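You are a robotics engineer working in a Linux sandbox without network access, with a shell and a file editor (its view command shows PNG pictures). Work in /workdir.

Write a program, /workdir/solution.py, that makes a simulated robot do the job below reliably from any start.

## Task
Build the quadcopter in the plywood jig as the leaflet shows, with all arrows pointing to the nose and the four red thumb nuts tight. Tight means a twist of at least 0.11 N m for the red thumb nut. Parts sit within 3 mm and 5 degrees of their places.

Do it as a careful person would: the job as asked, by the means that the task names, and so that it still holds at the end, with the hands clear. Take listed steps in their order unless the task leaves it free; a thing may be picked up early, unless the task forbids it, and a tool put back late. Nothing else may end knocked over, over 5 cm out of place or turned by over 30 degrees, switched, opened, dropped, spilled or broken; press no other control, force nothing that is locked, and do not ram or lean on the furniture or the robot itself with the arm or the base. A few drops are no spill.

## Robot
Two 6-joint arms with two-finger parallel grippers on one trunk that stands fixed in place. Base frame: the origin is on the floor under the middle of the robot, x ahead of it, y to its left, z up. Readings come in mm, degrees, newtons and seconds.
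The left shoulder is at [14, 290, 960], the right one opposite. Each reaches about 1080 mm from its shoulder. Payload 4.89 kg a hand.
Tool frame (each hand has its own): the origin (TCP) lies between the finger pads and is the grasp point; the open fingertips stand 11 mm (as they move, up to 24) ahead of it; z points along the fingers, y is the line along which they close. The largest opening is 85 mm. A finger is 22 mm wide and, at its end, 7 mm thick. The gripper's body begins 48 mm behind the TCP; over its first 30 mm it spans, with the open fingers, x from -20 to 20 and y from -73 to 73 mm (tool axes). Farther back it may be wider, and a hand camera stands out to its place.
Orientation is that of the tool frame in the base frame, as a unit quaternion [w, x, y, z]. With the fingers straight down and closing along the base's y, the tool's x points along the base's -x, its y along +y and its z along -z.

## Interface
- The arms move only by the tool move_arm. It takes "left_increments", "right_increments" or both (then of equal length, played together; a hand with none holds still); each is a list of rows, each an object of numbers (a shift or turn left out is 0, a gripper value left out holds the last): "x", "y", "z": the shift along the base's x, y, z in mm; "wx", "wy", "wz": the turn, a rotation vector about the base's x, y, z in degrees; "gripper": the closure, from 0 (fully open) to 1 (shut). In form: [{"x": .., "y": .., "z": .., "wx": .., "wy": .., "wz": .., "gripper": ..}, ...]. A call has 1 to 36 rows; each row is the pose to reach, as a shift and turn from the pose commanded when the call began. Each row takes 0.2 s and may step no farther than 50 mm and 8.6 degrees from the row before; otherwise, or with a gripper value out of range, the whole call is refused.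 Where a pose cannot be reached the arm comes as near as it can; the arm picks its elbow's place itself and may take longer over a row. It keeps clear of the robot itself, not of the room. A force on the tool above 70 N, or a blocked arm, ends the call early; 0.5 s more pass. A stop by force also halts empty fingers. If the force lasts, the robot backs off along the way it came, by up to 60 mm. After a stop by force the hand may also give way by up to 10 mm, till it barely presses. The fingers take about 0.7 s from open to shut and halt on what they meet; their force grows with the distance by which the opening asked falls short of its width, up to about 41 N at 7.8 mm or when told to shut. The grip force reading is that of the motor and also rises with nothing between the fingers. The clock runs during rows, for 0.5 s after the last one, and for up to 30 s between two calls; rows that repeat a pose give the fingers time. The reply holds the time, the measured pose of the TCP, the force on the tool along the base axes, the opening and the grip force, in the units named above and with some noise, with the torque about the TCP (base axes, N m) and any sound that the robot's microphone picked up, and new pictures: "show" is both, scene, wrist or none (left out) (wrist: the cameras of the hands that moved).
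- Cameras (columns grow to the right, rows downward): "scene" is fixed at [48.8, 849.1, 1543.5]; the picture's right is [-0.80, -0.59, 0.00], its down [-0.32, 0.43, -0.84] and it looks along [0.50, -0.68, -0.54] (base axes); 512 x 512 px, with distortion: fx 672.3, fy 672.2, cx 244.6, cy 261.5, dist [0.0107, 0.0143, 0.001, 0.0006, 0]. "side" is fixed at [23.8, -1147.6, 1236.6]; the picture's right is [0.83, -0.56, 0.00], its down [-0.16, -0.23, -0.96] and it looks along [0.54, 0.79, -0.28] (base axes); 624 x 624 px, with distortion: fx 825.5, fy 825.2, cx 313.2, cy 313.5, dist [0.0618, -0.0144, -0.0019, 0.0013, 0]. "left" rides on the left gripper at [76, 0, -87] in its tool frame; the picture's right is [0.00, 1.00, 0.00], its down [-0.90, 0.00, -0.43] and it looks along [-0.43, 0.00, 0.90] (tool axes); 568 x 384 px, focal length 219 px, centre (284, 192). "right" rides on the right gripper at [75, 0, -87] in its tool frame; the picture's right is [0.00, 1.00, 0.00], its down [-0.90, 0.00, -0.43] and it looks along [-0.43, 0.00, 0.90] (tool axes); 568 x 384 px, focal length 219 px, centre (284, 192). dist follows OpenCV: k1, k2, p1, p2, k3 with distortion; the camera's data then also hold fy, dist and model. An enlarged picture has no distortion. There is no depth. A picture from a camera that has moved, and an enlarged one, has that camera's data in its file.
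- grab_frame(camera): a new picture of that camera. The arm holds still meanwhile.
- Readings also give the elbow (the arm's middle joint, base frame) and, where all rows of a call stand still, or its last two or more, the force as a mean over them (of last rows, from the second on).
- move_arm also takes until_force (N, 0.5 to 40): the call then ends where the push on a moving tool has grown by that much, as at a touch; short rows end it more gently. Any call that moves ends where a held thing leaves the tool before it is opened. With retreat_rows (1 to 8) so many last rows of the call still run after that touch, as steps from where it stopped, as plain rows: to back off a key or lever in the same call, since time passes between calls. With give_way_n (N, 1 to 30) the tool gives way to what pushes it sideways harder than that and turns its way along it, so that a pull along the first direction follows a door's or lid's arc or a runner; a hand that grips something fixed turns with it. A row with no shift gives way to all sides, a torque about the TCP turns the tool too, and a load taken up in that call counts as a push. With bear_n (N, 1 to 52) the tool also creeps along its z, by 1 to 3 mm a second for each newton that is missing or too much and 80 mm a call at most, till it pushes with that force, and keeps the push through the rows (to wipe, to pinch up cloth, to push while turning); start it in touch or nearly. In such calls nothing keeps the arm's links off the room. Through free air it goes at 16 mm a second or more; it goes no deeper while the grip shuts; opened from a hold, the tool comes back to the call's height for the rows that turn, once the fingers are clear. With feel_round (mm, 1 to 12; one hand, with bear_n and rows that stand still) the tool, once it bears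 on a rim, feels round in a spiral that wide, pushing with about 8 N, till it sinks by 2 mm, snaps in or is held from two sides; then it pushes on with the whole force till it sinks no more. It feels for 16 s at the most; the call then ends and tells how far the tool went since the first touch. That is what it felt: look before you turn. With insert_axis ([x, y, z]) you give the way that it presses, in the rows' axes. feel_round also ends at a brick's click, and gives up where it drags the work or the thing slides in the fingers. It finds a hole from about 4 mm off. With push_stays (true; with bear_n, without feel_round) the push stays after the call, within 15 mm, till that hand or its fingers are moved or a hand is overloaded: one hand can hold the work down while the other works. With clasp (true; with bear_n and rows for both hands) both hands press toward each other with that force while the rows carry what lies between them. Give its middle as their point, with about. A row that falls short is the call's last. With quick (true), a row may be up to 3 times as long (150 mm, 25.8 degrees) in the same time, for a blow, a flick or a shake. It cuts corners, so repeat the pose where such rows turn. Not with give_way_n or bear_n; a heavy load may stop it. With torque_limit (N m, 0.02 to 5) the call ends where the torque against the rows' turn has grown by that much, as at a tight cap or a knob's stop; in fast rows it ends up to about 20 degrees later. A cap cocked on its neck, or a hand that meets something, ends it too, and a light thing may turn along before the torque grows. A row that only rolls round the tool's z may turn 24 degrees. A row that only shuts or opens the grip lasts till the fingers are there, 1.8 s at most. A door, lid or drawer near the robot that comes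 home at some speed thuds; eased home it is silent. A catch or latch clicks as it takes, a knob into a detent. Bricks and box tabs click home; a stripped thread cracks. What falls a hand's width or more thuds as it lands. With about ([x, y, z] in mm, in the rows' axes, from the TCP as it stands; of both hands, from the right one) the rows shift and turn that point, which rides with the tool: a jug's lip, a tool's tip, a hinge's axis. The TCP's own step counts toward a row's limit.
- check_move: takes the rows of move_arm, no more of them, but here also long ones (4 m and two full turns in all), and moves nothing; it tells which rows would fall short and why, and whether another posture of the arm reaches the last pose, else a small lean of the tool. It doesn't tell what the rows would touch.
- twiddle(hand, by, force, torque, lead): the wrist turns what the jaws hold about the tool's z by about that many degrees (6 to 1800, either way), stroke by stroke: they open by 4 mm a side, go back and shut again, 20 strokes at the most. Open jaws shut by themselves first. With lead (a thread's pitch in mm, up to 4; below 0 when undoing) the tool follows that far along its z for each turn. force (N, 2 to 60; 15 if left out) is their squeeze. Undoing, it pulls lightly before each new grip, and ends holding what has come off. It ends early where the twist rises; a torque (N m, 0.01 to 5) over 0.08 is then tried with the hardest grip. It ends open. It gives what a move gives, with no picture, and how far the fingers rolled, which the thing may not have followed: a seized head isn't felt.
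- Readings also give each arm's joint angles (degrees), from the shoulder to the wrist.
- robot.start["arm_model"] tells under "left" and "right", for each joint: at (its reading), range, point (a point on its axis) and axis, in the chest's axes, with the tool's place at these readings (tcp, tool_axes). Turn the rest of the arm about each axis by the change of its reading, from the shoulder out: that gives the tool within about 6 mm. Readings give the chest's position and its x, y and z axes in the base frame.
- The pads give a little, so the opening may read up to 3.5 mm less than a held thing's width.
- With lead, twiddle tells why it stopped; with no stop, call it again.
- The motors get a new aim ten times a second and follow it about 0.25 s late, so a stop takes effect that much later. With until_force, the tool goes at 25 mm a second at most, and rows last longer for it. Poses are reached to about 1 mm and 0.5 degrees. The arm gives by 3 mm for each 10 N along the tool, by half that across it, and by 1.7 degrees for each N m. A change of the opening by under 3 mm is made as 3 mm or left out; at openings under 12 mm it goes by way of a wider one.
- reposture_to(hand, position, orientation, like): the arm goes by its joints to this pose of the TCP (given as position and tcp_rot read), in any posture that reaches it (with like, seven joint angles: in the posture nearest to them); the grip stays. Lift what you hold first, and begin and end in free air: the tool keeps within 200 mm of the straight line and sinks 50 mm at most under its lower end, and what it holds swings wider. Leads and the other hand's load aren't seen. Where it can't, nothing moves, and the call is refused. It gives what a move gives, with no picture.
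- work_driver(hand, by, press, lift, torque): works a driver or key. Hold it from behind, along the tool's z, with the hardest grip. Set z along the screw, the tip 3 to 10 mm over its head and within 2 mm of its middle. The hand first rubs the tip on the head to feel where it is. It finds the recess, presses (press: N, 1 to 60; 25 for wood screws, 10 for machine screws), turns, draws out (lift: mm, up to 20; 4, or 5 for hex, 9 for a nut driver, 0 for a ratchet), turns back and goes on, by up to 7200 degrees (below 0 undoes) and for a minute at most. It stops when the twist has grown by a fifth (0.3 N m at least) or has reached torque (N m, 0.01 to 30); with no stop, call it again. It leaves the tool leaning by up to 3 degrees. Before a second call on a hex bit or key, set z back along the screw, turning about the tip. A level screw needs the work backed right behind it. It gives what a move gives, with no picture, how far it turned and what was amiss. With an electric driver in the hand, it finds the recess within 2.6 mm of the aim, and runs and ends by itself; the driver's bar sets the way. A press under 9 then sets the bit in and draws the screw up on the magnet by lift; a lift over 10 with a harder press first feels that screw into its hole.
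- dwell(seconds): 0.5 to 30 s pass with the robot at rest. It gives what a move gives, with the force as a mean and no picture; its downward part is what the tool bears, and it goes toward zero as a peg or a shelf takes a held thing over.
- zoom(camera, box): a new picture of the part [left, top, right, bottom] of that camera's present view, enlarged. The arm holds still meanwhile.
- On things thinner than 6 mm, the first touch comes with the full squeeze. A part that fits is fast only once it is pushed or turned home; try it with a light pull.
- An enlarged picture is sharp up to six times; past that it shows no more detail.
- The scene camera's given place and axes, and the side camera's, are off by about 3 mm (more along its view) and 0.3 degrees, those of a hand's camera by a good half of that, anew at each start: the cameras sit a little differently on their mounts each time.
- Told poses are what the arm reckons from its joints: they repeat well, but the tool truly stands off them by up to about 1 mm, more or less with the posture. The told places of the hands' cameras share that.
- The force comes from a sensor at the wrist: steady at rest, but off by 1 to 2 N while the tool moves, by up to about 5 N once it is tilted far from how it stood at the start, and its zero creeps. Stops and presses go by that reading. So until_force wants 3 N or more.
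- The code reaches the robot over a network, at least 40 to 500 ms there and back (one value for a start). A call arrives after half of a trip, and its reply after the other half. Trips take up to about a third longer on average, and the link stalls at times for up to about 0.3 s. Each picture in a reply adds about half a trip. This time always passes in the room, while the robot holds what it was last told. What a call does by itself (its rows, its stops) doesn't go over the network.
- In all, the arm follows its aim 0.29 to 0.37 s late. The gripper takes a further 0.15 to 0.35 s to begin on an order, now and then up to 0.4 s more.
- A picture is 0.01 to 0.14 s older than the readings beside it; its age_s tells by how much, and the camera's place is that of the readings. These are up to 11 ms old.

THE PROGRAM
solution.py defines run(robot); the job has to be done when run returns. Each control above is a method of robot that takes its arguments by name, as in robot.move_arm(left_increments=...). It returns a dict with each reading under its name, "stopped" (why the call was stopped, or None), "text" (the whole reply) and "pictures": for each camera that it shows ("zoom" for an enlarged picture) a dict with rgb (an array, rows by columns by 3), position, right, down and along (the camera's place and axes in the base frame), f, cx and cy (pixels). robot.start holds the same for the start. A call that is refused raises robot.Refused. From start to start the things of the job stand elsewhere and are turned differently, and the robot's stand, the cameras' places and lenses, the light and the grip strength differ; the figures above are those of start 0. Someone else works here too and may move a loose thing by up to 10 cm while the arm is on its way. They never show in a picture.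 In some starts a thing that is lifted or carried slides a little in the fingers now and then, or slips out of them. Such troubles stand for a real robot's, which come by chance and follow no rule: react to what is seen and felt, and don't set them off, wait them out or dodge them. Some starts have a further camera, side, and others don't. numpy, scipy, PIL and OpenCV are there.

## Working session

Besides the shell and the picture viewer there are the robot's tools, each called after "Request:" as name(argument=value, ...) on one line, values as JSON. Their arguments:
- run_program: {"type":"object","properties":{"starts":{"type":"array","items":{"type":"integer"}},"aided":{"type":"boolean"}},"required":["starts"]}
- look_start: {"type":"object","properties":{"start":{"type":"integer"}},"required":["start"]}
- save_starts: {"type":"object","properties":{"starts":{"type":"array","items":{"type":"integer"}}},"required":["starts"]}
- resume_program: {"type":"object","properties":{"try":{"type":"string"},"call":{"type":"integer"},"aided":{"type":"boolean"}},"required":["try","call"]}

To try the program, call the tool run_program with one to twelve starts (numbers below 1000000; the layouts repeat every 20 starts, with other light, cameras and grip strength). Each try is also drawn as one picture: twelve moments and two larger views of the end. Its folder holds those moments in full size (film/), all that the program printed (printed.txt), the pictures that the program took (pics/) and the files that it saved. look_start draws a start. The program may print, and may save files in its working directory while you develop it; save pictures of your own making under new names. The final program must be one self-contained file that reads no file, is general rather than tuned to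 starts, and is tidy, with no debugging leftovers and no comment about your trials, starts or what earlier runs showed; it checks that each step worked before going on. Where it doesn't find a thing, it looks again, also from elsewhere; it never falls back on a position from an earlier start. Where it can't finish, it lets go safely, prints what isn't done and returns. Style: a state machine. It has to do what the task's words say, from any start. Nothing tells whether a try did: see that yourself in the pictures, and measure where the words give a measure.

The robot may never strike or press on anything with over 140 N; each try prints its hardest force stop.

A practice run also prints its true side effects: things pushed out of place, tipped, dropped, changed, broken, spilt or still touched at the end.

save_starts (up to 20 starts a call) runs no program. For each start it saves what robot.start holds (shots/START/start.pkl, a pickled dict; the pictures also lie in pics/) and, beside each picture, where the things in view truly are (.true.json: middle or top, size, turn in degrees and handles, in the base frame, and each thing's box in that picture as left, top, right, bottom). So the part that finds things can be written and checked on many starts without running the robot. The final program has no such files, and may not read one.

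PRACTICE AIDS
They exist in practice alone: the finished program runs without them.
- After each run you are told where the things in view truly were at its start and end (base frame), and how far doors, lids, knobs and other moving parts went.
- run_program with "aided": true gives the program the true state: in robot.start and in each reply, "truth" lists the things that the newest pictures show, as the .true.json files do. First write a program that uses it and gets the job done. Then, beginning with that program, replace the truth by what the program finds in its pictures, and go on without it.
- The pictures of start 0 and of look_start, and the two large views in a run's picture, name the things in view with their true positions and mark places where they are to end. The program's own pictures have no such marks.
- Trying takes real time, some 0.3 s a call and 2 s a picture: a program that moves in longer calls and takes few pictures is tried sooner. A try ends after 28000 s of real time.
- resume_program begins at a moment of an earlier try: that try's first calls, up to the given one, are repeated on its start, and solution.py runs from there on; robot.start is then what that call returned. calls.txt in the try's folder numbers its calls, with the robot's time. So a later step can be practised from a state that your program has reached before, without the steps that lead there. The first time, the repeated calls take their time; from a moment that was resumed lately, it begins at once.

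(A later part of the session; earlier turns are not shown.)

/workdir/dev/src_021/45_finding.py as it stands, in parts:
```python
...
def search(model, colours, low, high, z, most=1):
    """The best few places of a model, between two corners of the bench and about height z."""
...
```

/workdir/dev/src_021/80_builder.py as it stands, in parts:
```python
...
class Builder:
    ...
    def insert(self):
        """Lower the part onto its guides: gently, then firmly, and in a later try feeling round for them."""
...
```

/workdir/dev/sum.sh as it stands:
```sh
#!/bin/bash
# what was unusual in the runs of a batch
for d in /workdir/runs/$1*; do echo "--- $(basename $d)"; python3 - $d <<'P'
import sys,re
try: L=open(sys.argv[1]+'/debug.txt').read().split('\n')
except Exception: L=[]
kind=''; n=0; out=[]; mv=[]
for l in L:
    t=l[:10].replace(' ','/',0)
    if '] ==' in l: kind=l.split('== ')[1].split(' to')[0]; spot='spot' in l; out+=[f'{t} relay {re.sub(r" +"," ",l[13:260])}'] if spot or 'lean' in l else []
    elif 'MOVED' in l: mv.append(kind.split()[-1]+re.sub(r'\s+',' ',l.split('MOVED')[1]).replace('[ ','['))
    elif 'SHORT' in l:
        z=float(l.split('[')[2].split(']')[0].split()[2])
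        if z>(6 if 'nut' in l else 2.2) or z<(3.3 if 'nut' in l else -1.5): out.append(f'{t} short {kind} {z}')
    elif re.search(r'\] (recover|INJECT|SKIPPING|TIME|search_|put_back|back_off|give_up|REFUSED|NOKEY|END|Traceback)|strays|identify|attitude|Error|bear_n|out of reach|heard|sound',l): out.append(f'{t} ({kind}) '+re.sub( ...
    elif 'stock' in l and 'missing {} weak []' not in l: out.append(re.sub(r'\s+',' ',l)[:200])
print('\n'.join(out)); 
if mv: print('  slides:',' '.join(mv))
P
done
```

Request:
run_program(starts=[20,21,22,24,25,29,30,33], aided=true)

```text
start 20: the program ran to its end; ended at 3008 s after 1573 calls; force stops 0; side effects: none; picture: runs/021_start20/film.png
truly, at the start (base frame, mm): stud plate middle [845.0, -192.0, 774.0], turned -151.0 degrees; orange motor arm middle [700.0, 227.0, 771.0], turned -88.0 degrees; orange motor arm middle [667.0, 59.0, 767.0], turned 172.0 degrees; blue motor arm middle [633.0, 241.0, 761.0], turned -104.0 degrees; blue motor arm middle [894.0, 227.0, 771.0], turned -92.0 degrees; battery deck middle [875.0, -373.0, 756.0], turned -88.0 degrees; speed controller middle [691.0, -236.0, 745.0], turned -89.0 degrees; flight controller middle [721.0, -306.0, 744.0], turned 162.0 degrees; camera pod middle [624.0, -204.0, 752.0], turned -12.0 degrees; video transmitter middle [644.0, -318.0, 756.0], turned -90.0 degrees; frame spacer middle [718.0, -410.0, 755.0], turned 69.0 degrees; frame spacer middle [645.0, -369.0, 755.0], turned -53.0 degrees; frame spacer middle [759.0, -406.0, 755.0], turned -166.0 degrees; frame spacer middle [603.0, -368.0, 755.0], turned -63.0 degrees; red thumb nut middle [611.0, -57.0, 746.0], turned -90.0 degrees; red thumb nut middle [623.0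, -261.0, 746.0], turned -68.0 degrees
truly, at the end (base frame, mm): stud plate middle [785.0, -20.0, 784.0], turned -90.0 degrees; orange motor arm middle [787.0, -87.0, 770.0], turned -122.0 degrees; orange motor arm middle [721.0, 45.0, 778.0], turned 135.0 degrees; blue motor arm middle [851.0, -84.0, 785.0], turned -44.0 degrees; blue motor arm middle [850.0, 44.0, 778.0], turned 45.0 degrees; battery deck middle [875.0, -373.0, 756.0], turned -88.0 degrees; speed controller middle [687.0, -238.0, 745.0], turned -86.0 degrees; flight controller middle [785.0, -20.0, 789.0], turned -90.0 degrees; camera pod middle [624.0, -204.0, 752.0], turned -12.0 degrees; video transmitter middle [644.0, -318.0, 756.0], turned -90.0 degrees; frame spacer middle [718.0, -410.0, 755.0], turned 69.0 degrees; frame spacer middle [645.0, -369.0, 755.0], turned -53.0 degrees; frame spacer middle [759.0, -406.0, 755.0], turned -166.0 degrees; frame spacer middle [603.0, -368.0, 755.0], turned -63.0 degrees; red thumb nut middle [611.0, -57.0, 746.0], turned -90.0 degrees; red thumb nut middle [770.0, 69.0, 758.0], turned -53.0 degrees
Stopped because the arm is blocked.  Not fitted: 1 x flight controller, 1 x video transmitter, 1 x camera pod, 4 x spacer, 1 x battery deck, 4 x thumb nut

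start 21: the program ran to its end; ended at 2774 s after 1269 calls; force stops 0; side effects: none; picture: runs/021_start21/film.png
truly, at the start (base frame, mm): stud plate middle [854.0, -52.0, 777.0], turned 162.0 degrees; orange motor arm middle [652.0, 361.0, 767.0], turned -99.0 degrees; orange motor arm middle [792.0, 370.0, 771.0], turned -91.0 degrees; blue motor arm middle [743.0, 380.0, 771.0], turned -92.0 degrees; blue motor arm middle [873.0, 374.0, 771.0], turned -95.0 degrees; battery deck middle [863.0, -203.0, 756.0], turned -90.0 degrees; speed controller middle [691.0, -54.0, 745.0], turned -123.0 degrees; flight controller middle [726.0, -138.0, 745.0], turned -90.0 degrees; camera pod middle [617.0, -165.0, 752.0], turned -90.0 degrees; video transmitter middle [829.0, -290.0, 756.0], turned -97.0 degrees; frame spacer middle [616.0, 211.0, 755.0], turned -14.0 degrees; frame spacer middle [614.0, 103.0, 755.0], turned 128.0 degrees; frame spacer middle [725.0, -263.0, 755.0], turned -166.0 degrees; frame spacer middle [644.0, 67.0, 755.0], turned 115.0 degrees; red thumb nut middle [605.0, -16.0, 746.0], turned -101.0 degrees; red thumb nut middle [606.0, -117.0, 746.0], turned -172.0 degrees
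truly, at the end (base frame, mm): stud plate middle [785.0, 130.0, 784.0], turned -90.0 degrees; orange motor arm middle [722.0, 195.0, 778.0], turned 135.0 degrees; orange motor arm middle [721.0, 67.0, 778.0], turned -135.0 degrees; blue motor arm middle [621.0, 322.0, 753.0], turned 90.0 degrees; blue motor arm middle [849.0, 195.0, 778.0], turned 46.0 degrees; battery deck middle [786.0, 130.0, 801.0], turned -90.0 degrees; speed controller middle [791.0, 130.0, 775.0], turned -90.0 degrees; flight controller middle [786.0, 130.0, 785.0], turned -90.0 degrees; camera pod middle [717.0, 131.0, 775.0], turned -90.0 degrees; video transmitter middle [864.0, 130.0, 779.0], turned -90.0 degrees; frame spacer middle [753.0, 99.0, 784.0], turned 30.0 degrees; frame spacer middle [754.0, 162.0, 784.0], turned 98.0 degrees; frame spacer middle [818.0, 162.0, 784.0], turned -40.0 degrees; frame spacer middle [817.0, 98.0, 778.0], turned 101.0 degrees; red thumb nut middle [605.0, -16.0, 746.0], turned -101.0 degrees; red thumb nut middle [606.0, -117.0, 746.0], turned -172.0 degrees
Stopped because the arm is blocked.  Not fitted: 3 x thumb nut

start 22: the program ran to its end; ended at 1638 s after 525 calls; force stops 0; side effects: none; picture: runs/021_start22/film.png
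truly, at the start (base frame, mm): stud plate middle [777.0, 27.0, 776.0], turned 142.0 degrees; orange motor arm middle [700.0, 377.0, 771.0], turned -88.0 degrees; orange motor arm middle [619.0, 335.0, 761.0], turned -71.0 degrees; blue motor arm middle [820.0, 351.0, 767.0], turned -76.0 degrees; blue motor arm middle [894.0, 377.0, 771.0], turned -92.0 degrees; battery deck middle [863.0, -203.0, 756.0], turned -90.0 degrees; speed controller middle [727.0, -71.0, 745.0], turned -74.0 degrees; flight controller middle [678.0, -282.0, 744.0], turned 110.0 degrees; camera pod middle [739.0, -148.0, 752.0], turned 37.0 degrees; video transmitter middle [643.0, -197.0, 756.0], turned -45.0 degrees; frame spacer middle [655.0, -120.0, 755.0], turned -53.0 degrees; frame spacer middle [644.0, 212.0, 755.0], turned 15.0 degrees; frame spacer middle [833.0, -281.0, 755.0], turned 171.0 degrees; frame spacer middle [628.0, 91.0, 755.0], turned -97.0 degrees; red thumb nut middle [663.0, -53.0, 746.0], turned -57.0 degrees; red thumb nut middle [623.0, 142.0, 746.0], turned -27.0 degrees
truly, at the end (base frame, mm): stud plate middle [785.0, 130.0, 784.0], turned -90.0 degrees; orange motor arm middle [721.0, 66.0, 778.0], turned -135.0 degrees; orange motor arm middle [721.0, 194.0, 778.0], turned 135.0 degrees; blue motor arm middle [849.0, 194.0, 778.0], turned 45.0 degrees; blue motor arm middle [849.0, 66.0, 778.0], turned -44.0 degrees; battery deck middle [785.0, 130.0, 801.0], turned -90.0 degrees; speed controller middle [790.0, 130.0, 774.0], turned -90.0 degrees; flight controller middle [785.0, 130.0, 784.0], turned -90.0 degrees; camera pod middle [716.0, 130.0, 775.0], turned -90.0 degrees; video transmitter middle [864.0, 129.0, 779.0], turned -90.0 degrees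; frame spacer middle [753.0, 99.0, 784.0], turned 41.0 degrees; frame spacer middle [816.0, 98.0, 784.0], turned -45.0 degrees; frame spacer middle [817.0, 162.0, 784.0], turned -146.0 degrees; frame spacer middle [753.0, 162.0, 784.0], turned -112.0 degrees; red thumb nut middle [816.0, 98.0, 807.0], turned -32.0 degrees; red thumb nut middle [817.0, 162.0, 807.0], turned -85.0 degrees
The quadcopter is built and its four thumb nuts are tight.

start 24: the program ran to its end; ended at 1944 s after 722 calls; force stops 0; side effects: none; picture: runs/021_start24/film.png
truly, at the start (base frame, mm): stud plate middle [804.0, -197.0, 778.0], turned 46.0 degrees; orange motor arm middle [621.0, 303.0, 764.0], turned -63.0 degrees; orange motor arm middle [783.0, 252.0, 771.0], turned -95.0 degrees; blue motor arm middle [718.0, 256.0, 771.0], turned -93.0 degrees; blue motor arm middle [848.0, 248.0, 771.0], turned -96.0 degrees; battery deck middle [898.0, -343.0, 756.0], turned -83.0 degrees; speed controller middle [668.0, -320.0, 745.0], turned 105.0 degrees; flight controller middle [710.0, -200.0, 745.0], turned -109.0 degrees; camera pod middle [658.0, -453.0, 752.0], turned 91.0 degrees; video transmitter middle [737.0, -406.0, 756.0], turned -125.0 degrees; frame spacer middle [621.0, -14.0, 755.0], turned 61.0 degrees; frame spacer middle [618.0, 87.0, 755.0], turned 26.0 degrees; frame spacer middle [613.0, -321.0, 755.0], turned 109.0 degrees; frame spacer middle [646.0, -127.0, 755.0], turned 41.0 degrees; red thumb nut middle [773.0, -331.0, 746.0], turned 162.0 degrees; red thumb nut middle [635.0, -181.0, 746.0], turned -178.0 degrees
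truly, at the end (base frame, mm): stud plate middle [785.0, -20.0, 784.0], turned -90.0 degrees; orange motor arm middle [721.0, 45.0, 778.0], turned 134.0 degrees; orange motor arm middle [721.0, -84.0, 778.0], turned -136.0 degrees; blue motor arm middle [850.0, 43.0, 778.0], turned 44.0 degrees; blue motor arm middle [848.0, -84.0, 778.0], turned -45.0 degrees; battery deck middle [785.0, -20.0, 801.0], turned -90.0 degrees; speed controller middle [790.0, -20.0, 774.0], turned -90.0 degrees; flight controller middle [785.0, -20.0, 784.0], turned -90.0 degrees; camera pod middle [717.0, -19.0, 775.0], turned -90.0 degrees; video transmitter middle [864.0, -20.0, 779.0], turned -90.0 degrees; frame spacer middle [753.0, 12.0, 784.0], turned -5.0 degrees; frame spacer middle [753.0, -52.0, 784.0], turned 51.0 degrees; frame spacer middle [817.0, -52.0, 784.0], turned -8.0 degrees; frame spacer middle [817.0, 12.0, 784.0], turned 68.0 degrees; red thumb nut middle [817.0, -52.0, 807.0], turned -143.0 degrees; red thumb nut middle [753.0, -52.0, 807.0], turned -138.0 degrees
The quadcopter is built and its four thumb nuts are tight.

start 25: the program ran to its end; ended at 1775 s after 691 calls; force stops 0; side effects: quad nut on the floor; picture: runs/021_start25/film.png
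truly, at the start (base frame, mm): stud plate middle [857.0, -122.0, 775.0], turned 15.0 degrees; orange motor arm middle [648.0, 156.0, 766.0], turned -102.0 degrees; orange motor arm middle [807.0, 303.0, 771.0], turned -93.0 degrees; blue motor arm middle [743.0, 306.0, 771.0], turned -91.0 degrees; blue motor arm middle [873.0, 300.0, 771.0], turned -94.0 degrees; battery deck middle [863.0, -303.0, 756.0], turned -90.0 degrees; speed controller middle [741.0, -146.0, 745.0], turned -93.0 degrees; flight controller middle [661.0, -146.0, 744.0], turned 100.0 degrees; camera pod middle [736.0, -273.0, 752.0], turned 173.0 degrees; video transmitter middle [785.0, -385.0, 756.0], turned -85.0 degrees; frame spacer middle [698.0, -315.0, 755.0], turned 141.0 degrees; frame spacer middle [612.0, -105.0, 755.0], turned -80.0 degrees; frame spacer middle [641.0, -351.0, 755.0], turned 98.0 degrees; frame spacer middle [971.0, -265.0, 755.0], turned 114.0 degrees; red thumb nut middle [689.0, -252.0, 746.0], turned -34.0 degrees; red thumb nut middle [636.0, -53.0, 746.0], turned -123.0 degrees
truly, at the end (base frame, mm): stud plate middle [785.0, 30.0, 784.0], turned -90.0 degrees; orange motor arm middle [720.0, 94.0, 778.0], turned 135.0 degrees; orange motor arm middle [721.0, -34.0, 778.0], turned -135.0 degrees; blue motor arm middle [849.0, -33.0, 778.0], turned -44.0 degrees; blue motor arm middle [848.0, 95.0, 778.0], turned 45.0 degrees; battery deck middle [784.0, 30.0, 801.0], turned -90.0 degrees; speed controller middle [790.0, 30.0, 774.0], turned -90.0 degrees; flight controller middle [784.0, 30.0, 784.0], turned -90.0 degrees; camera pod middle [716.0, 30.0, 775.0], turned -90.0 degrees; video transmitter middle [863.0, 31.0, 779.0], turned -89.0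 degrees; frame spacer middle [753.0, -1.0, 784.0], turned -173.0 degrees; frame spacer middle [752.0, 62.0, 784.0], turned -95.0 degrees; frame spacer middle [816.0, -1.0, 784.0], turned 68.0 degrees; frame spacer middle [816.0, 63.0, 784.0], turned 146.0 degrees; red thumb nut middle [753.0, -2.0, 807.0], turned 11.0 degrees; red thumb nut middle [381.0, -14.0, 6.0], turned 66.0 degrees
The quadcopter is built and its four thumb nuts are tight.

start 29: the program ran to its end; ended at 3690 s after 1319 calls; force stops 0; side effects: none; picture: runs/021_start29/film.png
truly, at the start (base frame, mm): stud plate middle [800.0, -92.0, 778.0], turned -152.0 degrees; orange motor arm middle [633.0, 335.0, 761.0], turned -75.0 degrees; orange motor arm middle [844.0, 301.0, 767.0], turned -90.0 degrees; blue motor arm middle [755.0, 352.0, 771.0], turned 83.0 degrees; blue motor arm middle [894.0, 327.0, 771.0], turned -92.0 degrees; battery deck middle [863.0, -253.0, 756.0], turned -90.0 degrees; speed controller middle [674.0, -95.0, 745.0], turned -112.0 degrees; flight controller middle [1026.0, -116.0, 745.0], turned 141.0 degrees; camera pod middle [681.0, -188.0, 752.0], turned 151.0 degrees; video transmitter middle [649.0, -328.0, 756.0], turned -141.0 degrees; frame spacer middle [697.0, -240.0, 755.0], turned -31.0 degrees; frame spacer middle [618.0, -33.0, 755.0], turned -143.0 degrees; frame spacer middle [1043.0, -189.0, 755.0], turned -57.0 degrees; frame spacer middle [636.0, -191.0, 755.0], turned 167.0 degrees; red thumb nut middle [633.0, 177.0, 746.0], turned -89.0 degrees; red thumb nut middle [618.0, 94.0, 746.0], turned -86.0 degrees
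truly, at the end (base frame, mm): stud plate middle [785.0, 80.0, 784.0], turned -90.0 degrees; orange motor arm middle [711.0, 197.0, 762.0], turned -108.0 degrees; orange motor arm middle [721.0, 16.0, 778.0], turned -135.0 degrees; blue motor arm middle [850.0, 144.0, 778.0], turned 44.0 degrees; blue motor arm middle [848.0, 16.0, 778.0], turned -45.0 degrees; battery deck middle [785.0, 81.0, 802.0], turned -90.0 degrees; speed controller middle [790.0, 81.0, 775.0], turned -90.0 degrees; flight controller middle [785.0, 81.0, 785.0], turned -90.0 degrees; camera pod middle [717.0, 80.0, 775.0], turned -90.0 degrees; video transmitter middle [863.0, 81.0, 779.0], turned -90.0 degrees; frame spacer middle [753.0, 48.0, 784.0], turned 18.0 degrees; frame spacer middle [753.0, 112.0, 778.0], turned 142.0 degrees; frame spacer middle [817.0, 112.0, 784.0], turned -39.0 degrees; frame spacer middle [816.0, 48.0, 784.0], turned 164.0 degrees; red thumb nut middle [633.0, 177.0, 746.0], turned -89.0 degrees; red thumb nut middle [779.0, 44.0, 758.0], turned 43.0 degrees
Stopped because the arm is blocked.  Not fitted: 2 x thumb nut

start 30: the program ran to its end; ended at 1950 s after 687 calls; force stops 0; side effects: none; picture: runs/021_start30/film.png
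truly, at the start (base frame, mm): stud plate middle [745.0, -20.0, 776.0], turned -31.0 degrees; orange motor arm middle [676.0, 257.0, 769.0], turned 86.0 degrees; orange motor arm middle [829.0, 327.0, 771.0], turned -91.0 degrees; blue motor arm middle [616.0, 305.0, 761.0], turned -92.0 degrees; blue motor arm middle [894.0, 327.0, 771.0], turned -92.0 degrees; battery deck middle [887.0, -253.0, 756.0], turned -89.0 degrees; speed controller middle [710.0, -134.0, 745.0], turned 144.0 degrees; flight controller middle [616.0, -135.0, 745.0], turned -62.0 degrees; camera pod middle [749.0, -225.0, 752.0], turned -68.0 degrees; video transmitter middle [725.0, -301.0, 756.0], turned -74.0 degrees; frame spacer middle [807.0, -341.0, 755.0], turned 64.0 degrees; frame spacer middle [618.0, 101.0, 755.0], turned 145.0 degrees; frame spacer middle [784.0, -293.0, 755.0], turned 121.0 degrees; frame spacer middle [627.0, -31.0, 755.0], turned -71.0 degrees; red thumb nut middle [661.0, -256.0, 746.0], turned 130.0 degrees; red thumb nut middle [651.0, -337.0, 746.0], turned -115.0 degrees
truly, at the end (base frame, mm): stud plate middle [785.0, 80.0, 784.0], turned -90.0 degrees; orange motor arm middle [721.0, 145.0, 778.0], turned 135.0 degrees; orange motor arm middle [719.0, 18.0, 778.0], turned -137.0 degrees; blue motor arm middle [849.0, 16.0, 778.0], turned -45.0 degrees; blue motor arm middle [849.0, 144.0, 778.0], turned 45.0 degrees; battery deck middle [784.0, 80.0, 801.0], turned -90.0 degrees; speed controller middle [790.0, 80.0, 774.0], turned -90.0 degrees; flight controller middle [755.0, -27.0, 756.0], turned -56.0 degrees; camera pod middle [716.0, 80.0, 775.0], turned -90.0 degrees; video transmitter middle [863.0, 79.0, 779.0], turned -90.0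 degrees; frame spacer middle [817.0, 48.0, 784.0], turned 34.0 degrees; frame spacer middle [753.0, 112.0, 784.0], turned 128.0 degrees; frame spacer middle [817.0, 112.0, 784.0], turned 165.0 degrees; frame spacer middle [752.0, 48.0, 784.0], turned 4.0 degrees; red thumb nut middle [753.0, 48.0, 807.0], turned -154.0 degrees; red thumb nut middle [753.0, 112.0, 807.0], turned -38.0 degrees
The quadcopter is built and its four thumb nuts are tight.

start 33: the program ran to its end; ended at 3616 s after 1333 calls; force stops 0; side effects: none; picture: runs/021_start33/film.png
truly, at the start (base frame, mm): stud plate middle [851.0, 143.0, 776.0], turned 89.0 degrees; orange motor arm middle [648.0, 269.0, 766.0], turned 103.0 degrees; orange motor arm middle [829.0, 327.0, 771.0], turned -91.0 degrees; blue motor arm middle [742.0, 363.0, 771.0], turned -65.0 degrees; blue motor arm middle [896.0, 281.0, 769.0], turned 87.0 degrees; battery deck middle [863.0, -253.0, 756.0], turned -90.0 degrees; speed controller middle [723.0, -139.0, 745.0], turned -45.0 degrees; flight controller middle [1000.0, -135.0, 744.0], turned 174.0 degrees; camera pod middle [752.0, -360.0, 752.0], turned 44.0 degrees; video transmitter middle [723.0, -290.0, 756.0], turned -100.0 degrees; frame spacer middle [843.0, -66.0, 755.0], turned -48.0 degrees; frame spacer middle [618.0, 90.0, 755.0], turned 178.0 degrees; frame spacer middle [630.0, -178.0, 755.0], turned 150.0 degrees; frame spacer middle [627.0, -336.0, 755.0], turned 110.0 degrees; red thumb nut middle [648.0, -73.0, 746.0], turned -20.0 degrees; red thumb nut middle [698.0, -355.0, 746.0], turned -11.0 degrees
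truly, at the end (base frame, mm): stud plate middle [785.0, 80.0, 784.0], turned -90.0 degrees; orange motor arm middle [722.0, 15.0, 778.0], turned -134.0 degrees; orange motor arm middle [821.0, 284.0, 757.0], turned -90.0 degrees; blue motor arm middle [850.0, 17.0, 778.0], turned -45.0 degrees; blue motor arm middle [851.0, 143.0, 778.0], turned 43.0 degrees; battery deck middle [785.0, 80.0, 802.0], turned -90.0 degrees; speed controller middle [790.0, 80.0, 775.0], turned -90.0 degrees; flight controller middle [785.0, 81.0, 785.0], turned -90.0 degrees; camera pod middle [717.0, 80.0, 775.0], turned -90.0 degrees; video transmitter middle [864.0, 80.0, 779.0], turned -90.0 degrees; frame spacer middle [817.0, 112.0, 784.0], turned -92.0 degrees; frame spacer middle [753.0, 112.0, 778.0], turned 106.0 degrees; frame spacer middle [754.0, 48.0, 784.0], turned -179.0 degrees; frame spacer middle [817.0, 48.0, 784.0], turned 70.0 degrees; red thumb nut middle [724.0, -8.0, 758.0], turned 151.0 degrees; red thumb nut middle [753.0, 112.0, 804.0], turned 65.0 degrees
Stopped because the arm is blocked.  Not fitted: 2 x thumb nut
```

```bash
cd /workdir; dev/sum.sh 021 > /tmp/s21.txt; wc /tmp/s21.txt; awk '/^--- /{p=($2~/start2[245]|start30/)} p' /tmp/s21.txt | grep -v "search_fallen\|stock" | cut -c1-190 | head -150
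```

```text
  1749  28990 154453 /tmp/s21.txt
--- 021_start22
[224  434] (spacer)  INJECT spacer hand [ 654.95 -120.65 802.83]
[224  434] (spacer)  recover
[228  438] (spacer)  strays spacer v [98, 99] 2s 0.83 at [132. 248. 5.] lean 7 err [0. 0.4 3.8] true tilt 0 | 0.37 at [224. 394. 74.] lean 68 err [ -91.8 -145.2 72.8] true tilt 0 | 0.35 at [
[234  448] (spacer)  strays spacer v [100, 101, 102] 2s 0.86 at [131. 249. 1.] lean 3 err [ 0.5 -0.4 -0.1] true tilt 0
[234  448] (spacer)  identify 0.90 at [132. 249. 3.] lean 0 err [-0.3 -0.3 1.4] true tilt 0
[234  448] relay  spacer to [32. 32. 8.5] left tilt 0 open 26 cost 2.8 score 0.90 [132. 249. 3.] Grip(yaw=0, x=0.0, width=12, tips=(9, 16, 21), cost=0.0, deeper=0.0) lean 0>0 tool 0>0
[298  576] (battery deck)  INJECT battery deck hand [ 832.19 -202.39 852.68]
[298  576] (battery deck)  recover
[301  577] (battery deck)  strays battery deck v [130, 131] 3s 0.90 at [-74. 334. 2.] lean 1 err [-0.6 0.6 -2.2] true tilt 0 | 0.47 at [-71. 334. 16.] lean 48 err [-3.1 0.1 12. ] true tilt 0
[307  589] (battery deck)  strays battery deck v [132, 133, 134] 2s 0.89 at [-74. 334. 3.] lean 1 err [-0.6 0.3 -0.7] true tilt 0 | 0.89 at [-74. 334. 4.] lean 1 err [-0.5 0.3 -0.4] true til
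[307  589] (battery deck)  identify 0.89 at [-73. 334. 3.] lean 0 err [-1. 0.2 -0.6] true tilt 0
[307  589] relay  battery deck to [ 0. 0. 38.5] right tilt -10 open 60 cost 2.7 score 0.89 [-73. 334. 3.] Grip(yaw=0, x=0.0, width=46, tips=(1.5,), cost=0.0, deeper=6) lean 0>0 tool 10>10
[334  645] (thumb nut)  INJECT thumb nut hand [754.24 28.97 861.12]
[334  645] (thumb nut)  recover
[337  648] (thumb nut)  strays thumb nut v [146, 147] 2s 0.78 at [ 31. 155. -6.] lean 6 err [91.2 28.7 -0.8] true tilt 0 | 0.30 at [123. 183. -5.] lean 78 err [-0.4 0.2 0.7] true tilt 0
[343  657] (thumb nut)  strays thumb nut v [148, 149, 150] 2s 0.86 at [ 31. 155. -7.] lean 89 err [91.7 29.2 -1.2] true tilt 0
[343  657] (thumb nut)  identify 0.86 at [ 31. 155. -4.] lean 89 err [91.7 29.2 1.3] true tilt 0
[343  657] relay  thumb nut to spot [15. 90. 0.] right tilt 45 open 29.5 cost 6.8 score 0.86 [ 31. 155. -4.] Pinch(point=(0, 0, 11), axis='y', width=15.5, deeper=2.0) lean 89>0 tool 44>45
[345  667] (thumb nut)  attitude 0.63 v 151
[357  697] (thumb nut)  strays thumb nut v [152, 153] 2s 0.89 at [ 8. 85. 1.] lean 101 err [113.9 98.7 7. ] true tilt 0 | 0.57 at [19. 85. 38.] lean 94 err [103.5 98.6 43.9] true tilt 0 | 0.
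[363  706] (thumb nut)  strays thumb nut v [154, 155, 156] 2s 0.83 at [10. 85. 7.] lean 95 err [111.7 98.8 12.2] true tilt 0
[363  706] (thumb nut)  identify 0.83 at [10. 85. 8.] lean 95 err [111.7 98.8 13.7] true tilt 0
[363  706] relay  thumb nut to spot [-15. -84. 8.] left tilt 105 open 29.5 cost 4.6 score 0.83 [10. 85. 8.] Pinch(point=(0, 0, 4), axis='y', width=15.5, deeper=2.0) lean 95>90 tool 10>15
[366  727] (thumb nut)  attitude 0.67 v 157
[377  752] (thumb nut)  strays thumb nut v [158, 159] 1s 0.90 at [-17. -90. 0.] lean 96 err [178.1 79. 5.3] true tilt 0
[383  759] (thumb nut)  strays thumb nut v [160, 161, 162] 2s 0.87 at [-15. -91. 9.] lean 90 err [176.5 79.4 14. ] true tilt 0
[383  759] (thumb nut)  identify 0.87 at [-15. -91. 8.] lean 90 err [176.5 79.4 13.2] true tilt 0
[383  759] relay  thumb nut to spot [15. 90. 0.] left tilt -45 open 29.5 cost 6.7 score 0.87 [-15. -91. 8.] Pinch(point=(0, 0, 11), axis='y', width=15.5, deeper=2.0) lean 90>0 tool 45>45
[385  770] (thumb nut)  attitude 0.72 v 163
[396  798] (thumb nut)  strays thumb nut v [164, 165] 2s 0.93 at [14. 92. 1.] lean 16 err [107.7 91.7 7. ] true tilt 0 | 0.36 at [122. 185. -5.] lean 89 err [ 0.1 -2. 0.4] true tilt 0
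[402  806] (thumb nut)  strays thumb nut v [166, 167, 168] 2s 0.84 at [16. 92. 7.] lean 5 err [106. 92.3 12.5] true tilt 0
[402  806] (thumb nut)  identify 0.93 at [16. 91. 6.] lean 0 err [106.1 92.3 11.5] true tilt 0
[402  806] relay  thumb nut to [32. 32. 40.5] right tilt 0 open 29.5 cost 4.1 score 0.93 [16. 91. 6.] Grip(yaw=0, x=0.0, width=15.5, tips=(4.5,), cost=0.0, deeper=0.0) lean 0>0 tool 0>0
[435 1022] (thumb nut)  INJECT thumb nut hand [623.24 140.9 798.01]
[435 1022] (thumb nut)  recover
[439 1026] (thumb nut)  strays thumb nut v [179, 180] 2s 0.90 at [162. -10. -3.] lean 168 err [-0.1 -1.2 1.6] true tilt 0 | 0.59 at [122. 185. -5.] lean 93 err [ 0.3 -1.7 0.3] true tilt 0 | 
[445 1035] (thumb nut)  strays thumb nut v [181, 182, 183] 2s 0.89 at [162. -10. -5.] lean 3 err [-0.2 -1.1 0.1] true tilt 0
[445 1035] (thumb nut)  identify 0.89 at [162. -10. -6.] lean 0 err [-0.6 -1.1 -1.2] true tilt 0
[445 1035] relay  thumb nut to [-32. -32. 40.5] left tilt 0 open 29.5 cost 4.6 score 0.89 [162. -10. -6.] Grip(yaw=0, x=0.0, width=15.5, tips=(4.5,), cost=0.0, deeper=0.0) lean 0>0 tool 0>0
[525 1638] (thumb nut)  END fitted 18 real 2607 cpu 132 MB 272
  slides: pod [-0.12 2.71 -0.77]
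--- 021_start24
[ 39   67] (stud plate)  INJECT stud plate hand [ 813.78 -169.43 861.42]
[ 39   67] (stud plate)  recover
[ 42   69] (stud plate)  strays stud plate v [19, 20] 3s 0.87 at [-17. 221. 21.] lean 9 err [ 1.6 -1.8 -0.4] true tilt 11 | 0.83 at [-16. 222. 26.] lean 10 err [ 0.6 -2.1 3.9] true tilt 11 |
[ 48   80] (stud plate)  strays stud plate v [21, 22, 23] 3s 0.81 at [-16. 221. 22.] lean 11 err [ 0.9 -1.5 -0.1] true tilt 11 | 0.81 at [-16. 221. 22.] lean 11 err [ 0.7 -1.5 -0.1] true til
[ 48   80] (stud plate)  identify 0.81 at [-16. 221. 22.] lean 11 err [ 0.5 -1. 0.7] true tilt 11
[ 48   80] relay  stud plate to [0. 0. 0.] right tilt 0 open 82 cost 0.8 score 0.81 [-16. 221. 22.] Grip(yaw=90, x=32, width=68, tips=(16,), cost=0.0, deeper=0.0) lean 11>0 tool 11>0
[ 94  176] (orange arm)  text heard: thud
[ 94  176] (orange arm)  INJECT orange arm hand [676.9 151.36 860.78]
[ 94  176] (orange arm)  recover
[ 97  179] (orange arm)  strays orange arm v [43, 44] 4s 0.38 at [ 131. -149. 1.] lean 84 err [-5. 22.2 0.2] true tilt 90
[103  191] (orange arm)  strays orange arm v [45, 46, 47] 3s 0.38 at [ 131. -149. 0.] lean 91 err [-5.3 21.3 -0.9] true tilt 90
[103  191] (orange arm)  identify None
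[106  196] (orange arm)  strays orange arm v [48, 49] 4s 0.29 at [ 130. -145. -1.] lean 109 err [-3.8 17.8 -1.7] true tilt 90
[112  207] (orange arm)  strays orange arm v [50, 51, 52] 3s 0.38 at [ 131. -148. -0.] lean 90 err [-5.1 21.2 -1.3] true tilt 90
[112  207] (orange arm)  identify None
[115  212] (orange arm)  strays orange arm v [53, 54] 2s 0.35 at [ 131. -151. 7.] lean 94 err [-5.4 23.7 6.1] true tilt 90
[121  221] (orange arm)  strays orange arm v [55, 56, 57] 3s 0.38 at [ 131. -148. 0.] lean 90 err [-5.3 21.2 -0.8] true tilt 90
[121  221] (orange arm)  identify None
[124  226] (orange arm)  strays orange arm v [58, 59] 3s 
[127  232] (orange arm)  strays orange arm v [60, 61] 3s 0.52 at [ 126. -135. -2.] lean 137 err [-0.1 8. -3.5] true tilt 90 | 0.30 at [ 137. -163. 26.] lean 95 err [-10.7 35.8 24.6] true til
[133  242] (orange arm)  strays orange arm v [62, 63, 64] 3s 0.36 at [ 131. -148. -1.] lean 94 err [-4.8 20.7 -1.7] true tilt 90
[133  242] (orange arm)  identify None
[139  252] (orange arm)  strays orange arm v [65, 66, 67] 2s 0.40 at [ 131. -149. -0.] lean 92 err [-5.2 21.3 -1.2] true tilt 90
[139  252] (orange arm)  identify None
[142  256] (orange arm)  strays orange arm v [68, 69] 2s 0.54 at [ 125. -126. 4.] lean 85 err [ 1.1 -1.2 2.7] true tilt 90
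[148  266] (orange arm)  strays orange arm v [70, 71, 72] 3s 0.35 at [ 131. -148. -1.] lean 96 err [-4.8 20.7 -2. ] true tilt 90
[148  266] (orange arm)  identify None
[151  272] (orange arm)  strays orange arm v [73, 74] 2s 0.39 at [ 38. -312. 57.] lean 111 err [ 88.3 183.9 55.8] true tilt 90
[157  282] (orange arm)  strays orange arm v [75, 76, 77] 0s 
[157  282] (orange arm)  identify None
[160  285] (orange arm)  strays orange arm v [78, 79] 2s 0.32 at [ 124. -134. 13.] lean 118 err [ 1.7 6.7 12.2] true tilt 90
[166  294] (orange arm)  strays orange arm v [80, 81, 82] 2s 0.37 at [ 131. -149. -0.] lean 90 err [-5.1 21.3 -1.3] true tilt 90
[166  294] (orange arm)  identify None
[169  298] (orange arm)  strays orange arm v [83, 84] 1s 0.80 at [ 117. -163. 35.] lean 92 err [ 9.4 36.1 33.8] true tilt 90
[175  307] (orange arm)  strays orange arm v [85, 86, 87] 3s 0.40 at [ 131. -148. -0.] lean 91 err [-5. 21.1 -1.4] true tilt 90
[175  307] (orange arm)  identify None
[178  312] (orange arm)  strays orange arm v [88, 89] 1s 
[182  323] (orange arm)  strays orange arm v [90, 91] 1s 
[186  333] (orange arm)  strays orange arm v [92, 93] 0s 
[190  342] (orange arm)  strays orange arm v [94, 95] 1s 0.76 at [ 90. -96. 111.] lean 43 err [ 35.4 -31.1 109.9] true tilt 90
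[196  352] (orange arm)  strays orange arm v [96, 97, 98] 1s 
[196  352] (orange arm)  identify None
[199  356] (orange arm)  strays orange arm v [99, 100] 0s 
[202  360] (orange arm)  strays orange arm v [101, 102] 1s 
[205  363] (orange arm)  strays orange arm v [103, 104] 0s 
[208  366] (orange arm)  strays orange arm v [105, 106] 1s 
[211  369] (orange arm)  strays orange arm v [107, 108] 1s 
[214  373] (orange arm)  strays orange arm v [109, 110] 0s 
[217  375] (orange arm)  strays orange arm v [111, 112] 0s 
[220  386] (blue arm)  search_nearby
[259  465] (blue arm)  search_again
[283  507] (orange arm)  search_nearby
[289  513] (orange arm)  strays orange arm v [149, 150] 3s 0.27 at [ 130. -147. 0.] lean 98 err [-4.4 18.8 -0.7] true tilt 90
[295  523] (orange arm)  strays orange arm v [151, 152, 153] 2s 0.60 at [ 123. -127. -0.] lean 96 err [ 2.1 -0.6 -1.5] true tilt 90
[295  523] (orange arm)  identify 0.60 at [ 123. -127. 1.] lean 96 err [ 2.1 -0.6 -0.3] true tilt 90
[295  523] relay  orange arm to spot [-59. 156. 5.] right tilt 120 open 46 cost 8.3 score 0.60 [ 124. -127. 1.] Pinch(point=(150, 0, 20), axis='x', width=32, deeper=2.0) lean 96>90 tool 25>3
[297  533] (orange arm)  attitude 0.41 v 154
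[309  563] (orange arm)  strays orange arm v [155, 156] 2s 0.32 at [ 0. 225. 4.] lean 86 err [ 16. -18.4 0.7] true tilt 90
[315  572] (orange arm)  strays orange arm v [157, 158, 159] 3s 0.50 at [ 16. 209. 2.] lean 96 err [ 0.9 -2. -1. ] true tilt 90
[315  572] (orange arm)  identify 0.50 at [ 16. 209. 2.] lean 96 err [ 0.9 -2. -0.8] true tilt 90
[315  572] relay  orange arm to spot [109. 364. -1.] right tilt -45 open 46 cost 5.1 score 0.50 [ 15. 209. 2.] Pinch(point=(150, 0, 20), axis='x', width=32, deeper=2.0) lean 96>0 tool 51>45
[317  583] (orange arm)  attitude 0.44 v 160
[329  615] (orange arm)  strays orange arm v [161, 162] 3s 0.61 at [ 44. 299. 23.] lean 11 err [ 1.6 -0.2 13.8] true tilt 5
[335  624] (orange arm)  strays orange arm v [163, 164, 165] 3s 0.59 at [ 44. 300. 8.] lean 4 err [ 1. -0.5 -0.6] true tilt 5
[335  624] (orange arm)  identify 0.80 at [ 44. 299. 9.] lean 5 err [ 1.2 -0.4 0. ] true tilt 5
[335  624] relay  orange arm to [0. 0. 2.5] right tilt 0 open 21.2 cost 5.5 score 0.80 [ 44. 300. 9.] Grip(yaw=0, x=81, width=14.2, tips=(0, 2), cost=0, deeper=3) lean 5>0 tool 5>0
[400  755] (camera pod)  INJECT camera pod hand [ 654.02 -445.81 859.91]
[400  755] (camera pod)  recover
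[403  757] (camera pod)  strays camera pod v [193, 194] 1s 0.81 at [126. 433. 1.] lean 2 err [ 1.3 -1.4 1.7] true tilt 0 | 0.80 at [127. 433. 10.] lean 16 err [ 0.2 -1.2 10.5] true tilt 0
[409  764] (camera pod)  strays camera pod v [195, 196, 197] 2s 0.75 at [127. 433. 0.] lean 1 err [ 0.6 -1.1 0.5] true tilt 0 | 0.59 at [138. 433. -0.] lean 2 err [-10.4 -1.7 0.1] true tilt 
[409  764] (camera pod)  identify 0.99 at [127. 433. 0.] lean 0 err [ 0.4 -1.3 0.7] true tilt 0
[409  764] relay  camera pod to [63. 0. 2.5] right tilt 0 open 49 cost 3.1 score 0.99 [127. 433. 0.] Grip(yaw=0, x=0.0, width=35, tips=(9, 15), cost=0.0, deeper=0.0) lean 0>0 tool 0>0
[454  858] (spacer)  INJECT spacer hand [619.32 85.55 802.25]
[454  858] (spacer)  recover
[458  862] (spacer)  strays spacer v [216, 217] 3s 0.94 at [ 167. -107. 16.] lean 4 err [ 1.4 -0.9 14.1] true tilt 0 | 0.48 at [164. -7. 2.] lean 1 err [ 0.8 -0.6 0.3] true tilt 0 | 0.40 at 
[464  872] (spacer)  strays spacer v [218, 219, 220] 3s 0.87 at [ 166. -105. 2.] lean 6 err [ 1.8 -2. -0. ] true tilt 0
[464  872] (spacer)  identify 0.87 at [ 167. -106. 3.] lean 0 err [ 1.1 -1.1 1. ] true tilt 0
[464  872] relay  spacer to [32. 32. 8.5] right tilt 0 open 26 cost 2.8 score 0.87 [ 167. -106. 3.] Grip(yaw=0, x=0.0, width=12, tips=(9, 16, 21), cost=0.0, deeper=0.0) lean 0>0 tool 0>0
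[489  925] (spacer)  INJECT spacer hand [622. -14.63 801.5 ]
[489  925] (spacer)  recover
[493  929] (spacer)  strays spacer v [231, 232] 2s 0.92 at [165. -6. 23.] lean 1 err [-0.2 -0.7 20.1] true tilt 0 | 0.49 at [134. 111. 5.] lean 28 err [ 6.1 -5.4 2.4] true tilt 0 | 0.46 at [
[499  938] (spacer)  strays spacer v [233, 234, 235] 2s 0.89 at [165. -6. 2.] lean 2 err [ 0.7 -1.2 -0.4] true tilt 0
[499  938] (spacer)  identify 0.89 at [164. -7. 3.] lean 0 err [ 0.8 -0.6 0.4] true tilt 0
[499  938] relay  spacer to [ 32. -32. 8.5] right tilt 0 open 26 cost 2.8 score 0.89 [164. -7. 3.] Grip(yaw=0, x=0.0, width=12, tips=(9, 16, 21), cost=0.0, deeper=0.0) lean 0>0 tool 0>0
[526  991] (spacer)  text heard: thud
[526  991] (spacer)  INJECT spacer hand [ 745.1 -147.12 872.93]
[526  991] (spacer)  recover
[529  993] (spacer)  strays spacer v [247, 248] 3s 0.93 at [ 63. 157. 13.] lean 14 err [ 0.9 -3.6 10.7] true tilt 0 | 0.58 at [ 62. -16. -3.] lean 75 err [-29.7 -17.3 -34.1] true tilt 0 | 0.
[535 1002] (spacer)  strays spacer v [249, 250, 251] 2s 0.87 at [ 62. 154. 2.] lean 6 err [ 2. -1.1 -0.3] true tilt 0
[535 1002] (spacer)  identify 0.90 at [ 63. 154. 3.] lean 0 err [ 0.7 -1.2 1. ] true tilt 0
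[535 1002] relay  spacer to [-32. 32. 8.5] right tilt 0 open 26 cost 3.5 score 0.90 [ 63. 154. 3.] Grip(yaw=0, x=0.0, width=12, tips=(9, 16, 21), cost=0.0, deeper=0.0) lean 0>0 tool 0>0
[562 1052] (spacer)  INJECT spacer hand [725.08 -64.08 875.59]
[562 1052] (spacer)  recover
[565 1054] (spacer)  strays spacer v [263, 264] 3s 0.91 at [91. 67. 31.] lean 5 err [ 1.2 -0.4 16.5] true tilt 0
[571 1063] (spacer)  strays spacer v [265, 266, 267] 2s 0.87 at [91. 67. 13.] lean 2 err [ 1.6 -0.9 -0.9] true tilt 0
[571 1063] (spacer)  identify 0.89 at [91. 67. 15.] lean 0 err [ 1.3 -0.8 1. ] true tilt 0
[571 1063] relay  spacer to [-32. -32. 8.5] right tilt 0 open 26 cost 6.8 score 0.89 [91. 67. 15.] Grip(yaw=0, x=0.0, width=12, tips=(9, 16, 21), cost=0.0, deeper=0.0) lean 0>0 tool 0>0
[640 1344] (thumb nut)  text heard: thud
[640 1344] (thumb nut)  INJECT thumb nut hand [669.84 -63.98 857.65]
[640 1344] (thumb nut)  recover
[643 1345] (thumb nut)  strays thumb nut v [295, 296] 2s 0.91 at [148. 62. -5.] lean 10 err [ 2.3 99.2 1.1] true tilt 0 | 0.68 at [ 3. -50. -2.] lean 170 err [147.7 210.1 4. ] true tilt 0 | 
[649 1354] (thumb nut)  strays thumb nut v [297, 298, 299] 2s 0.90 at [148. 61. -6.] lean 3 err [ 1.7 99.8 -0.2] true tilt 0
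[649 1354] (thumb nut)  identify 0.90 at [148. 61. -6.] lean 0 err [ 1.7 99.9 0.6] true tilt 0
[649 1354] relay  thumb nut to [-32. -32. 40.5] right tilt 0 open 29.5 cost 3.3 score 0.90 [148. 61. -6.] Grip(yaw=0, x=0.0, width=15.5, tips=(4.5,), cost=0.0, deeper=0.0) lean 0>0 tool 0>0
[722 1944] (thumb nut)  END fitted 18 real 3046 cpu 220 MB 309
--- 021_start25
[ 39   68] (stud plate)  INJECT stud plate hand [814.62 -76.25 866.63]
```

```bash
cd /workdir; cat > dev/epi.py <<'P'
import sys,re,glob
# one line for each part whose fitting was not plain
for d in sorted(glob.glob(f'/workdir/runs/{sys.argv[1]}*')):
    print('---',d.split('/')[-1]); ev=[]; kind=''; c0=0
    def flush(end):
        global ev
        if any(e not in('take','fit') for e in ev) or ev.count('take')>1:
            out=[]
            for e in ev:
                if out and out[-1][0]==e: out[-1][1]+=1
                else: out.append([e,1])
            print(f' {c0}-{end} {kind}:',' '.join(e+(f'*{n}' if n>1 else '') for e,n in out)[:int(sys.argv[2]) if sys.argv[2:] else 420])
        ev=[]
    try: lines=open(d+'/debug.txt').read().split('\n')
    except Exception: continue
    last=''
    for l in lines:
        m=re.match(r'\[ *(\d+) +\d+\] (.*)',l)
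        if not m:
            if 'Error' in l: print('  ',l[:200])
            continue
        n,t=int(m[1]),m[2].strip()
        if t.startswith('=='):
            if last=='judge' and not stuck: flush(n)
            if not ev: kind=t[3:].split(' to')[0]; c0=n
            k=t[3:].split(' to')[0]
            ev.append(('' if k==kind else '('+k.split()[0]+')')+('pinch'+re.search(r'lean (\S+)',t)[1] if 'Pinch' in t else 'relay' if 'spot' in t else 'take'))
        elif t.startswith('INJECT'): ev.append('INJ'); inj=n
        elif t=='recover' and ev[-1:]!=['INJ']: ev.append('SLIP')
        elif t.startswith('identify'): ev.append('id-' if 'None' in t else 'id'+t.split()[1][1:]+'/'+re.search(r'lean (\d+)',t)[1])
        elif t.startswith('SKIPPING'): ev.append('SKIP:'+t[-22:]); flush(n)
        elif t.startswith(('END','TIME')): flush(n); print('  ',t[:70])
        elif t.startswith('fit#') and ' check ' in t: stuck=float(t.split('[')[1].split(']')[0].split()[2])>2.8; ev+=['HIGH'] if stuck else []
        elif t.split()[0] in('search_nearby','search_again','put_back','back_off','give_up','REFUSED'): ev.append(t.split()[0].replace('search_',''))
        elif t.startswith('width') and last=='grasp': pass
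        if t in('judge','grasp','lift','align','insert','release','check','search_fallen','recover','tighten') or t.startswith('=='):
            if last=='grasp' and t!='lift': ev.insert(len(ev)-t.startswith('=='),'MISS')
            if last=='insert' and t=='align': ev.append('again')
            if last=='check' and t=='search_fallen': ev.append('GONE')
            last=t
P
python dev/epi.py 021
```

```text
--- 021_start20Traceback (most recent call last):
  File "/workdir/dev/epi.py", line 33, in <module>
    elif t.startswith('fit#') and ' check ' in t: stuck=float(t.split('[')[1].split(']')[0].split()[2])>2.8; ev+=['HIGH'] if stuck else []
                                                              ~~~~~~~~~~~~~~~~~~~~~~~~~~~~~~~~~~~~~^^^
IndexError: list index out of range
```

```bash
cd /workdir; sed -i "s/float(t.split('\[')\[1\]/float(t.split('[')[2]/; s/    last=''$/    last=''; stuck=False/" dev/epi.py; python dev/epi.py 021
```

```text
--- 021_start20
 48-222 orange arm: take INJ GONE id-*12 (blue)take
 222-435 blue arm: take HIGH take*2 HIGH take*2 HIGH take*2 HIGH take HIGH take*2 HIGH take HIGH take HIGH take HIGH take*2 HIGH take give_up SKIP:rm could not be fitted
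 435-647 blue arm: take HIGH take HIGH take*2 HIGH take*2 HIGH take*2 HIGH take HIGH take*2 HIGH take*2 HIGH take HIGH take*2 HIGH give_up SKIP:rm could not be fitted
 666-1415 speed controller: take again*2 put_back take again*2 put_back take again*2 put_back take again*2 put_back take again*2 put_back take again*2 put_back SLIP id.98/0 take again*2 put_back take again*2 put_back take again*2 put_back take again*2 put_back take again*2 put_back take again*2 put_back take again*2 put_back SLIP id.93/0 take again*2 put_back take again*2 put_back (thumb)relay give_up SKIP:er could not be fitted
 1415-1572 thumb nut: relay again (flight)take HIGH (flight)take HIGH (flight)take HIGH (flight)take HIGH (flight)take HIGH (flight)take HIGH (flight)take HIGH
   TIME IS UP
   END fitted 6 real 3112 cpu 352 MB 556
--- 021_start21
 88-107 blue arm: take INJ id.55/90
 107-373 blue arm: pinch90>90 id.81/89 pinch89>0 MISS id.80/89 pinch89>0 MISS id.80/89 pinch89>0 MISS id.81/89 pinch89>0 MISS id.81/89 pinch89>0 MISS id.80/88 pinch88>0 MISS id.80/88 pinch88>0 MISS id.80/88 pinch88>0 MISS id.79/88 pinch88>0 MISS id.80/89 pinch89>0 MISS id.80/89 pinch89>0 MISS id.79/88 pinch88>0 MISS id.80/88 pinch88>0 MISS id.80/89 pinch89>0 MISS id.79/88 give_up SKIP:rm could not be fitted
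 391-551 speed controller: take INJ id.83/175 again*3 id.83/174 pinch174>90 SLIP id.82/172 pinch172>90 id.65/90 pinch90>0 id.88/0 take
 551-569 flight controller: take INJ id.87/0
 605-638 video transmitter: relay take
 674-701 spacer: take GONE id.63/36
 701-766 spacer: take again*2 put_back take SLIP id.89/0
 766-948 spacer: take again*2 put_back take again*2 put_back take again*2 put_back take again
 948-1001 spacer: take nearby id.52/37 again
 1001-1208 spacer: take nearby id-*19 id.59/90 again id.67/39 again take nearby id.55/87 again give_up SKIP:spacer cannot be taken
 1226-1244 thumb nut: take INJ id.90/0
   TIME IS UP
   END fitted 15 real 3209 cpu 408 MB 413
--- 021_start22
 217-234 spacer: take INJ id.90/0
 289-307 battery deck: take INJ id.89/0
 325-343 thumb nut: take INJ id.86/89
 343-427 thumb nut: pinch89>0 id.83/95 pinch95>90 id.87/90 pinch90>0 id.93/0 take
 427-445 thumb nut: take INJ id.89/0
   END fitted 18 real 2607 cpu 132 MB 272
--- 021_start24
 30-48 stud plate: take INJ id.81/11
 85-241 orange arm: take INJ id-*10 (blue)take nearby (blue)take
 241-281 blue arm: take again
 281-295 orange arm: take nearby id.60/96
 295-353 orange arm: pinch96>90 id.50/96 pinch96>0 id.80/5 take
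 391-409 camera pod: take INJ id.99/0
 447-464 spacer: take INJ id.87/0
 482-499 spacer: take INJ id.89/0
 517-535 spacer: take INJ id.90/0
 553-571 spacer: take INJ id.89/0
 631-649 thumb nut: take INJ id.90/0
   END fitted 18 real 3046 cpu 220 MB 309
--- 021_start25
 30-48 stud plate: take INJ id.88/1
 104-128 blue arm: take nearby take
 183-201 camera pod: take INJ id.98/0
 219-240 video transmitter: take INJ GONE id.73/29
 240-272 video transmitter: relay take
 435-586 thumb nut: take INJ id-*11 id.66/86 again*2
 586-690 thumb nut: take nearby relay nearby id-*7 id.75/71 again id-*2 id.74/75 again*2 give_up SKIP:mb nut cannot be taken
   END fitted 18 real 2452 cpu 239 MB 340
--- 021_start29
 48-213 orange arm: take INJ id-*11 take
 213-232 blue arm: take INJ id.84/2
 250-290 blue arm: take again
 290-666 orange arm: take*2 MISS take nearby id-*6 again*2 id-*5 again take nearby id-*6 again give_up SKIP:ange arm was not found
 666-704 speed controller: relay take nearby take
 704-738 flight controller: relay take
 738-756 camera pod: take INJ id.98/0
 811-848 spacer: take HIGH take
 867-925 spacer: take nearby id-*3 id.66/43 again
 925-1075 spacer: take nearby id-*3 id.58/85 again*2 id- id.63/40 again take nearby id-*3 id.65/38 again give_up SKIP:spacer cannot be taken
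 1150-1318 thumb nut: take HIGH*2 GONE id-*10 id.58/63
   TIME IS UP
   END fitted 16 real 5538 cpu 544 MB 510
--- 021_start30
 67-101 orange arm: take INJ HIGH take*2
 156-445 flight controller: take SLIP id-*5 again*3 id-*5 again*2 give_up SKIP:ntroller was not found
 464-495 video transmitter: take*2 nearby take
   END fitted 18 real 2717 cpu 158 MB 327
--- 021_start33
 30-49 stud plate: take INJ id.77/0
 86-241 orange arm: take INJ id-*11 (blue)take
 241-319 orange arm: take again*2
 319-623 orange arm: take nearby id-*11 again id-*13 again*2 give_up SKIP:ange arm was not found
 641-660 flight controller: take INJ id.99/0
 696-714 video transmitter: take INJ id.91/0
 750-786 spacer: take HIGH take
 804-891 spacer: take*2 id-*5 id.54/80 again
 891-1109 spacer: relay nearby id.55/85 again take nearby id-*15 id.55/86 again id.59/86 again relay nearby id.59/87 again give_up SKIP:spacer cannot be taken
 1109-1128 battery deck: take INJ id.89/11
 1202-1220 thumb nut: take INJ id.97/0
 1220-1332 thumb nut: take again*2 HIGH*2 GONE id.80/112
   TIME IS UP
   END fitted 16 real 5847 cpu 480 MB 523
```

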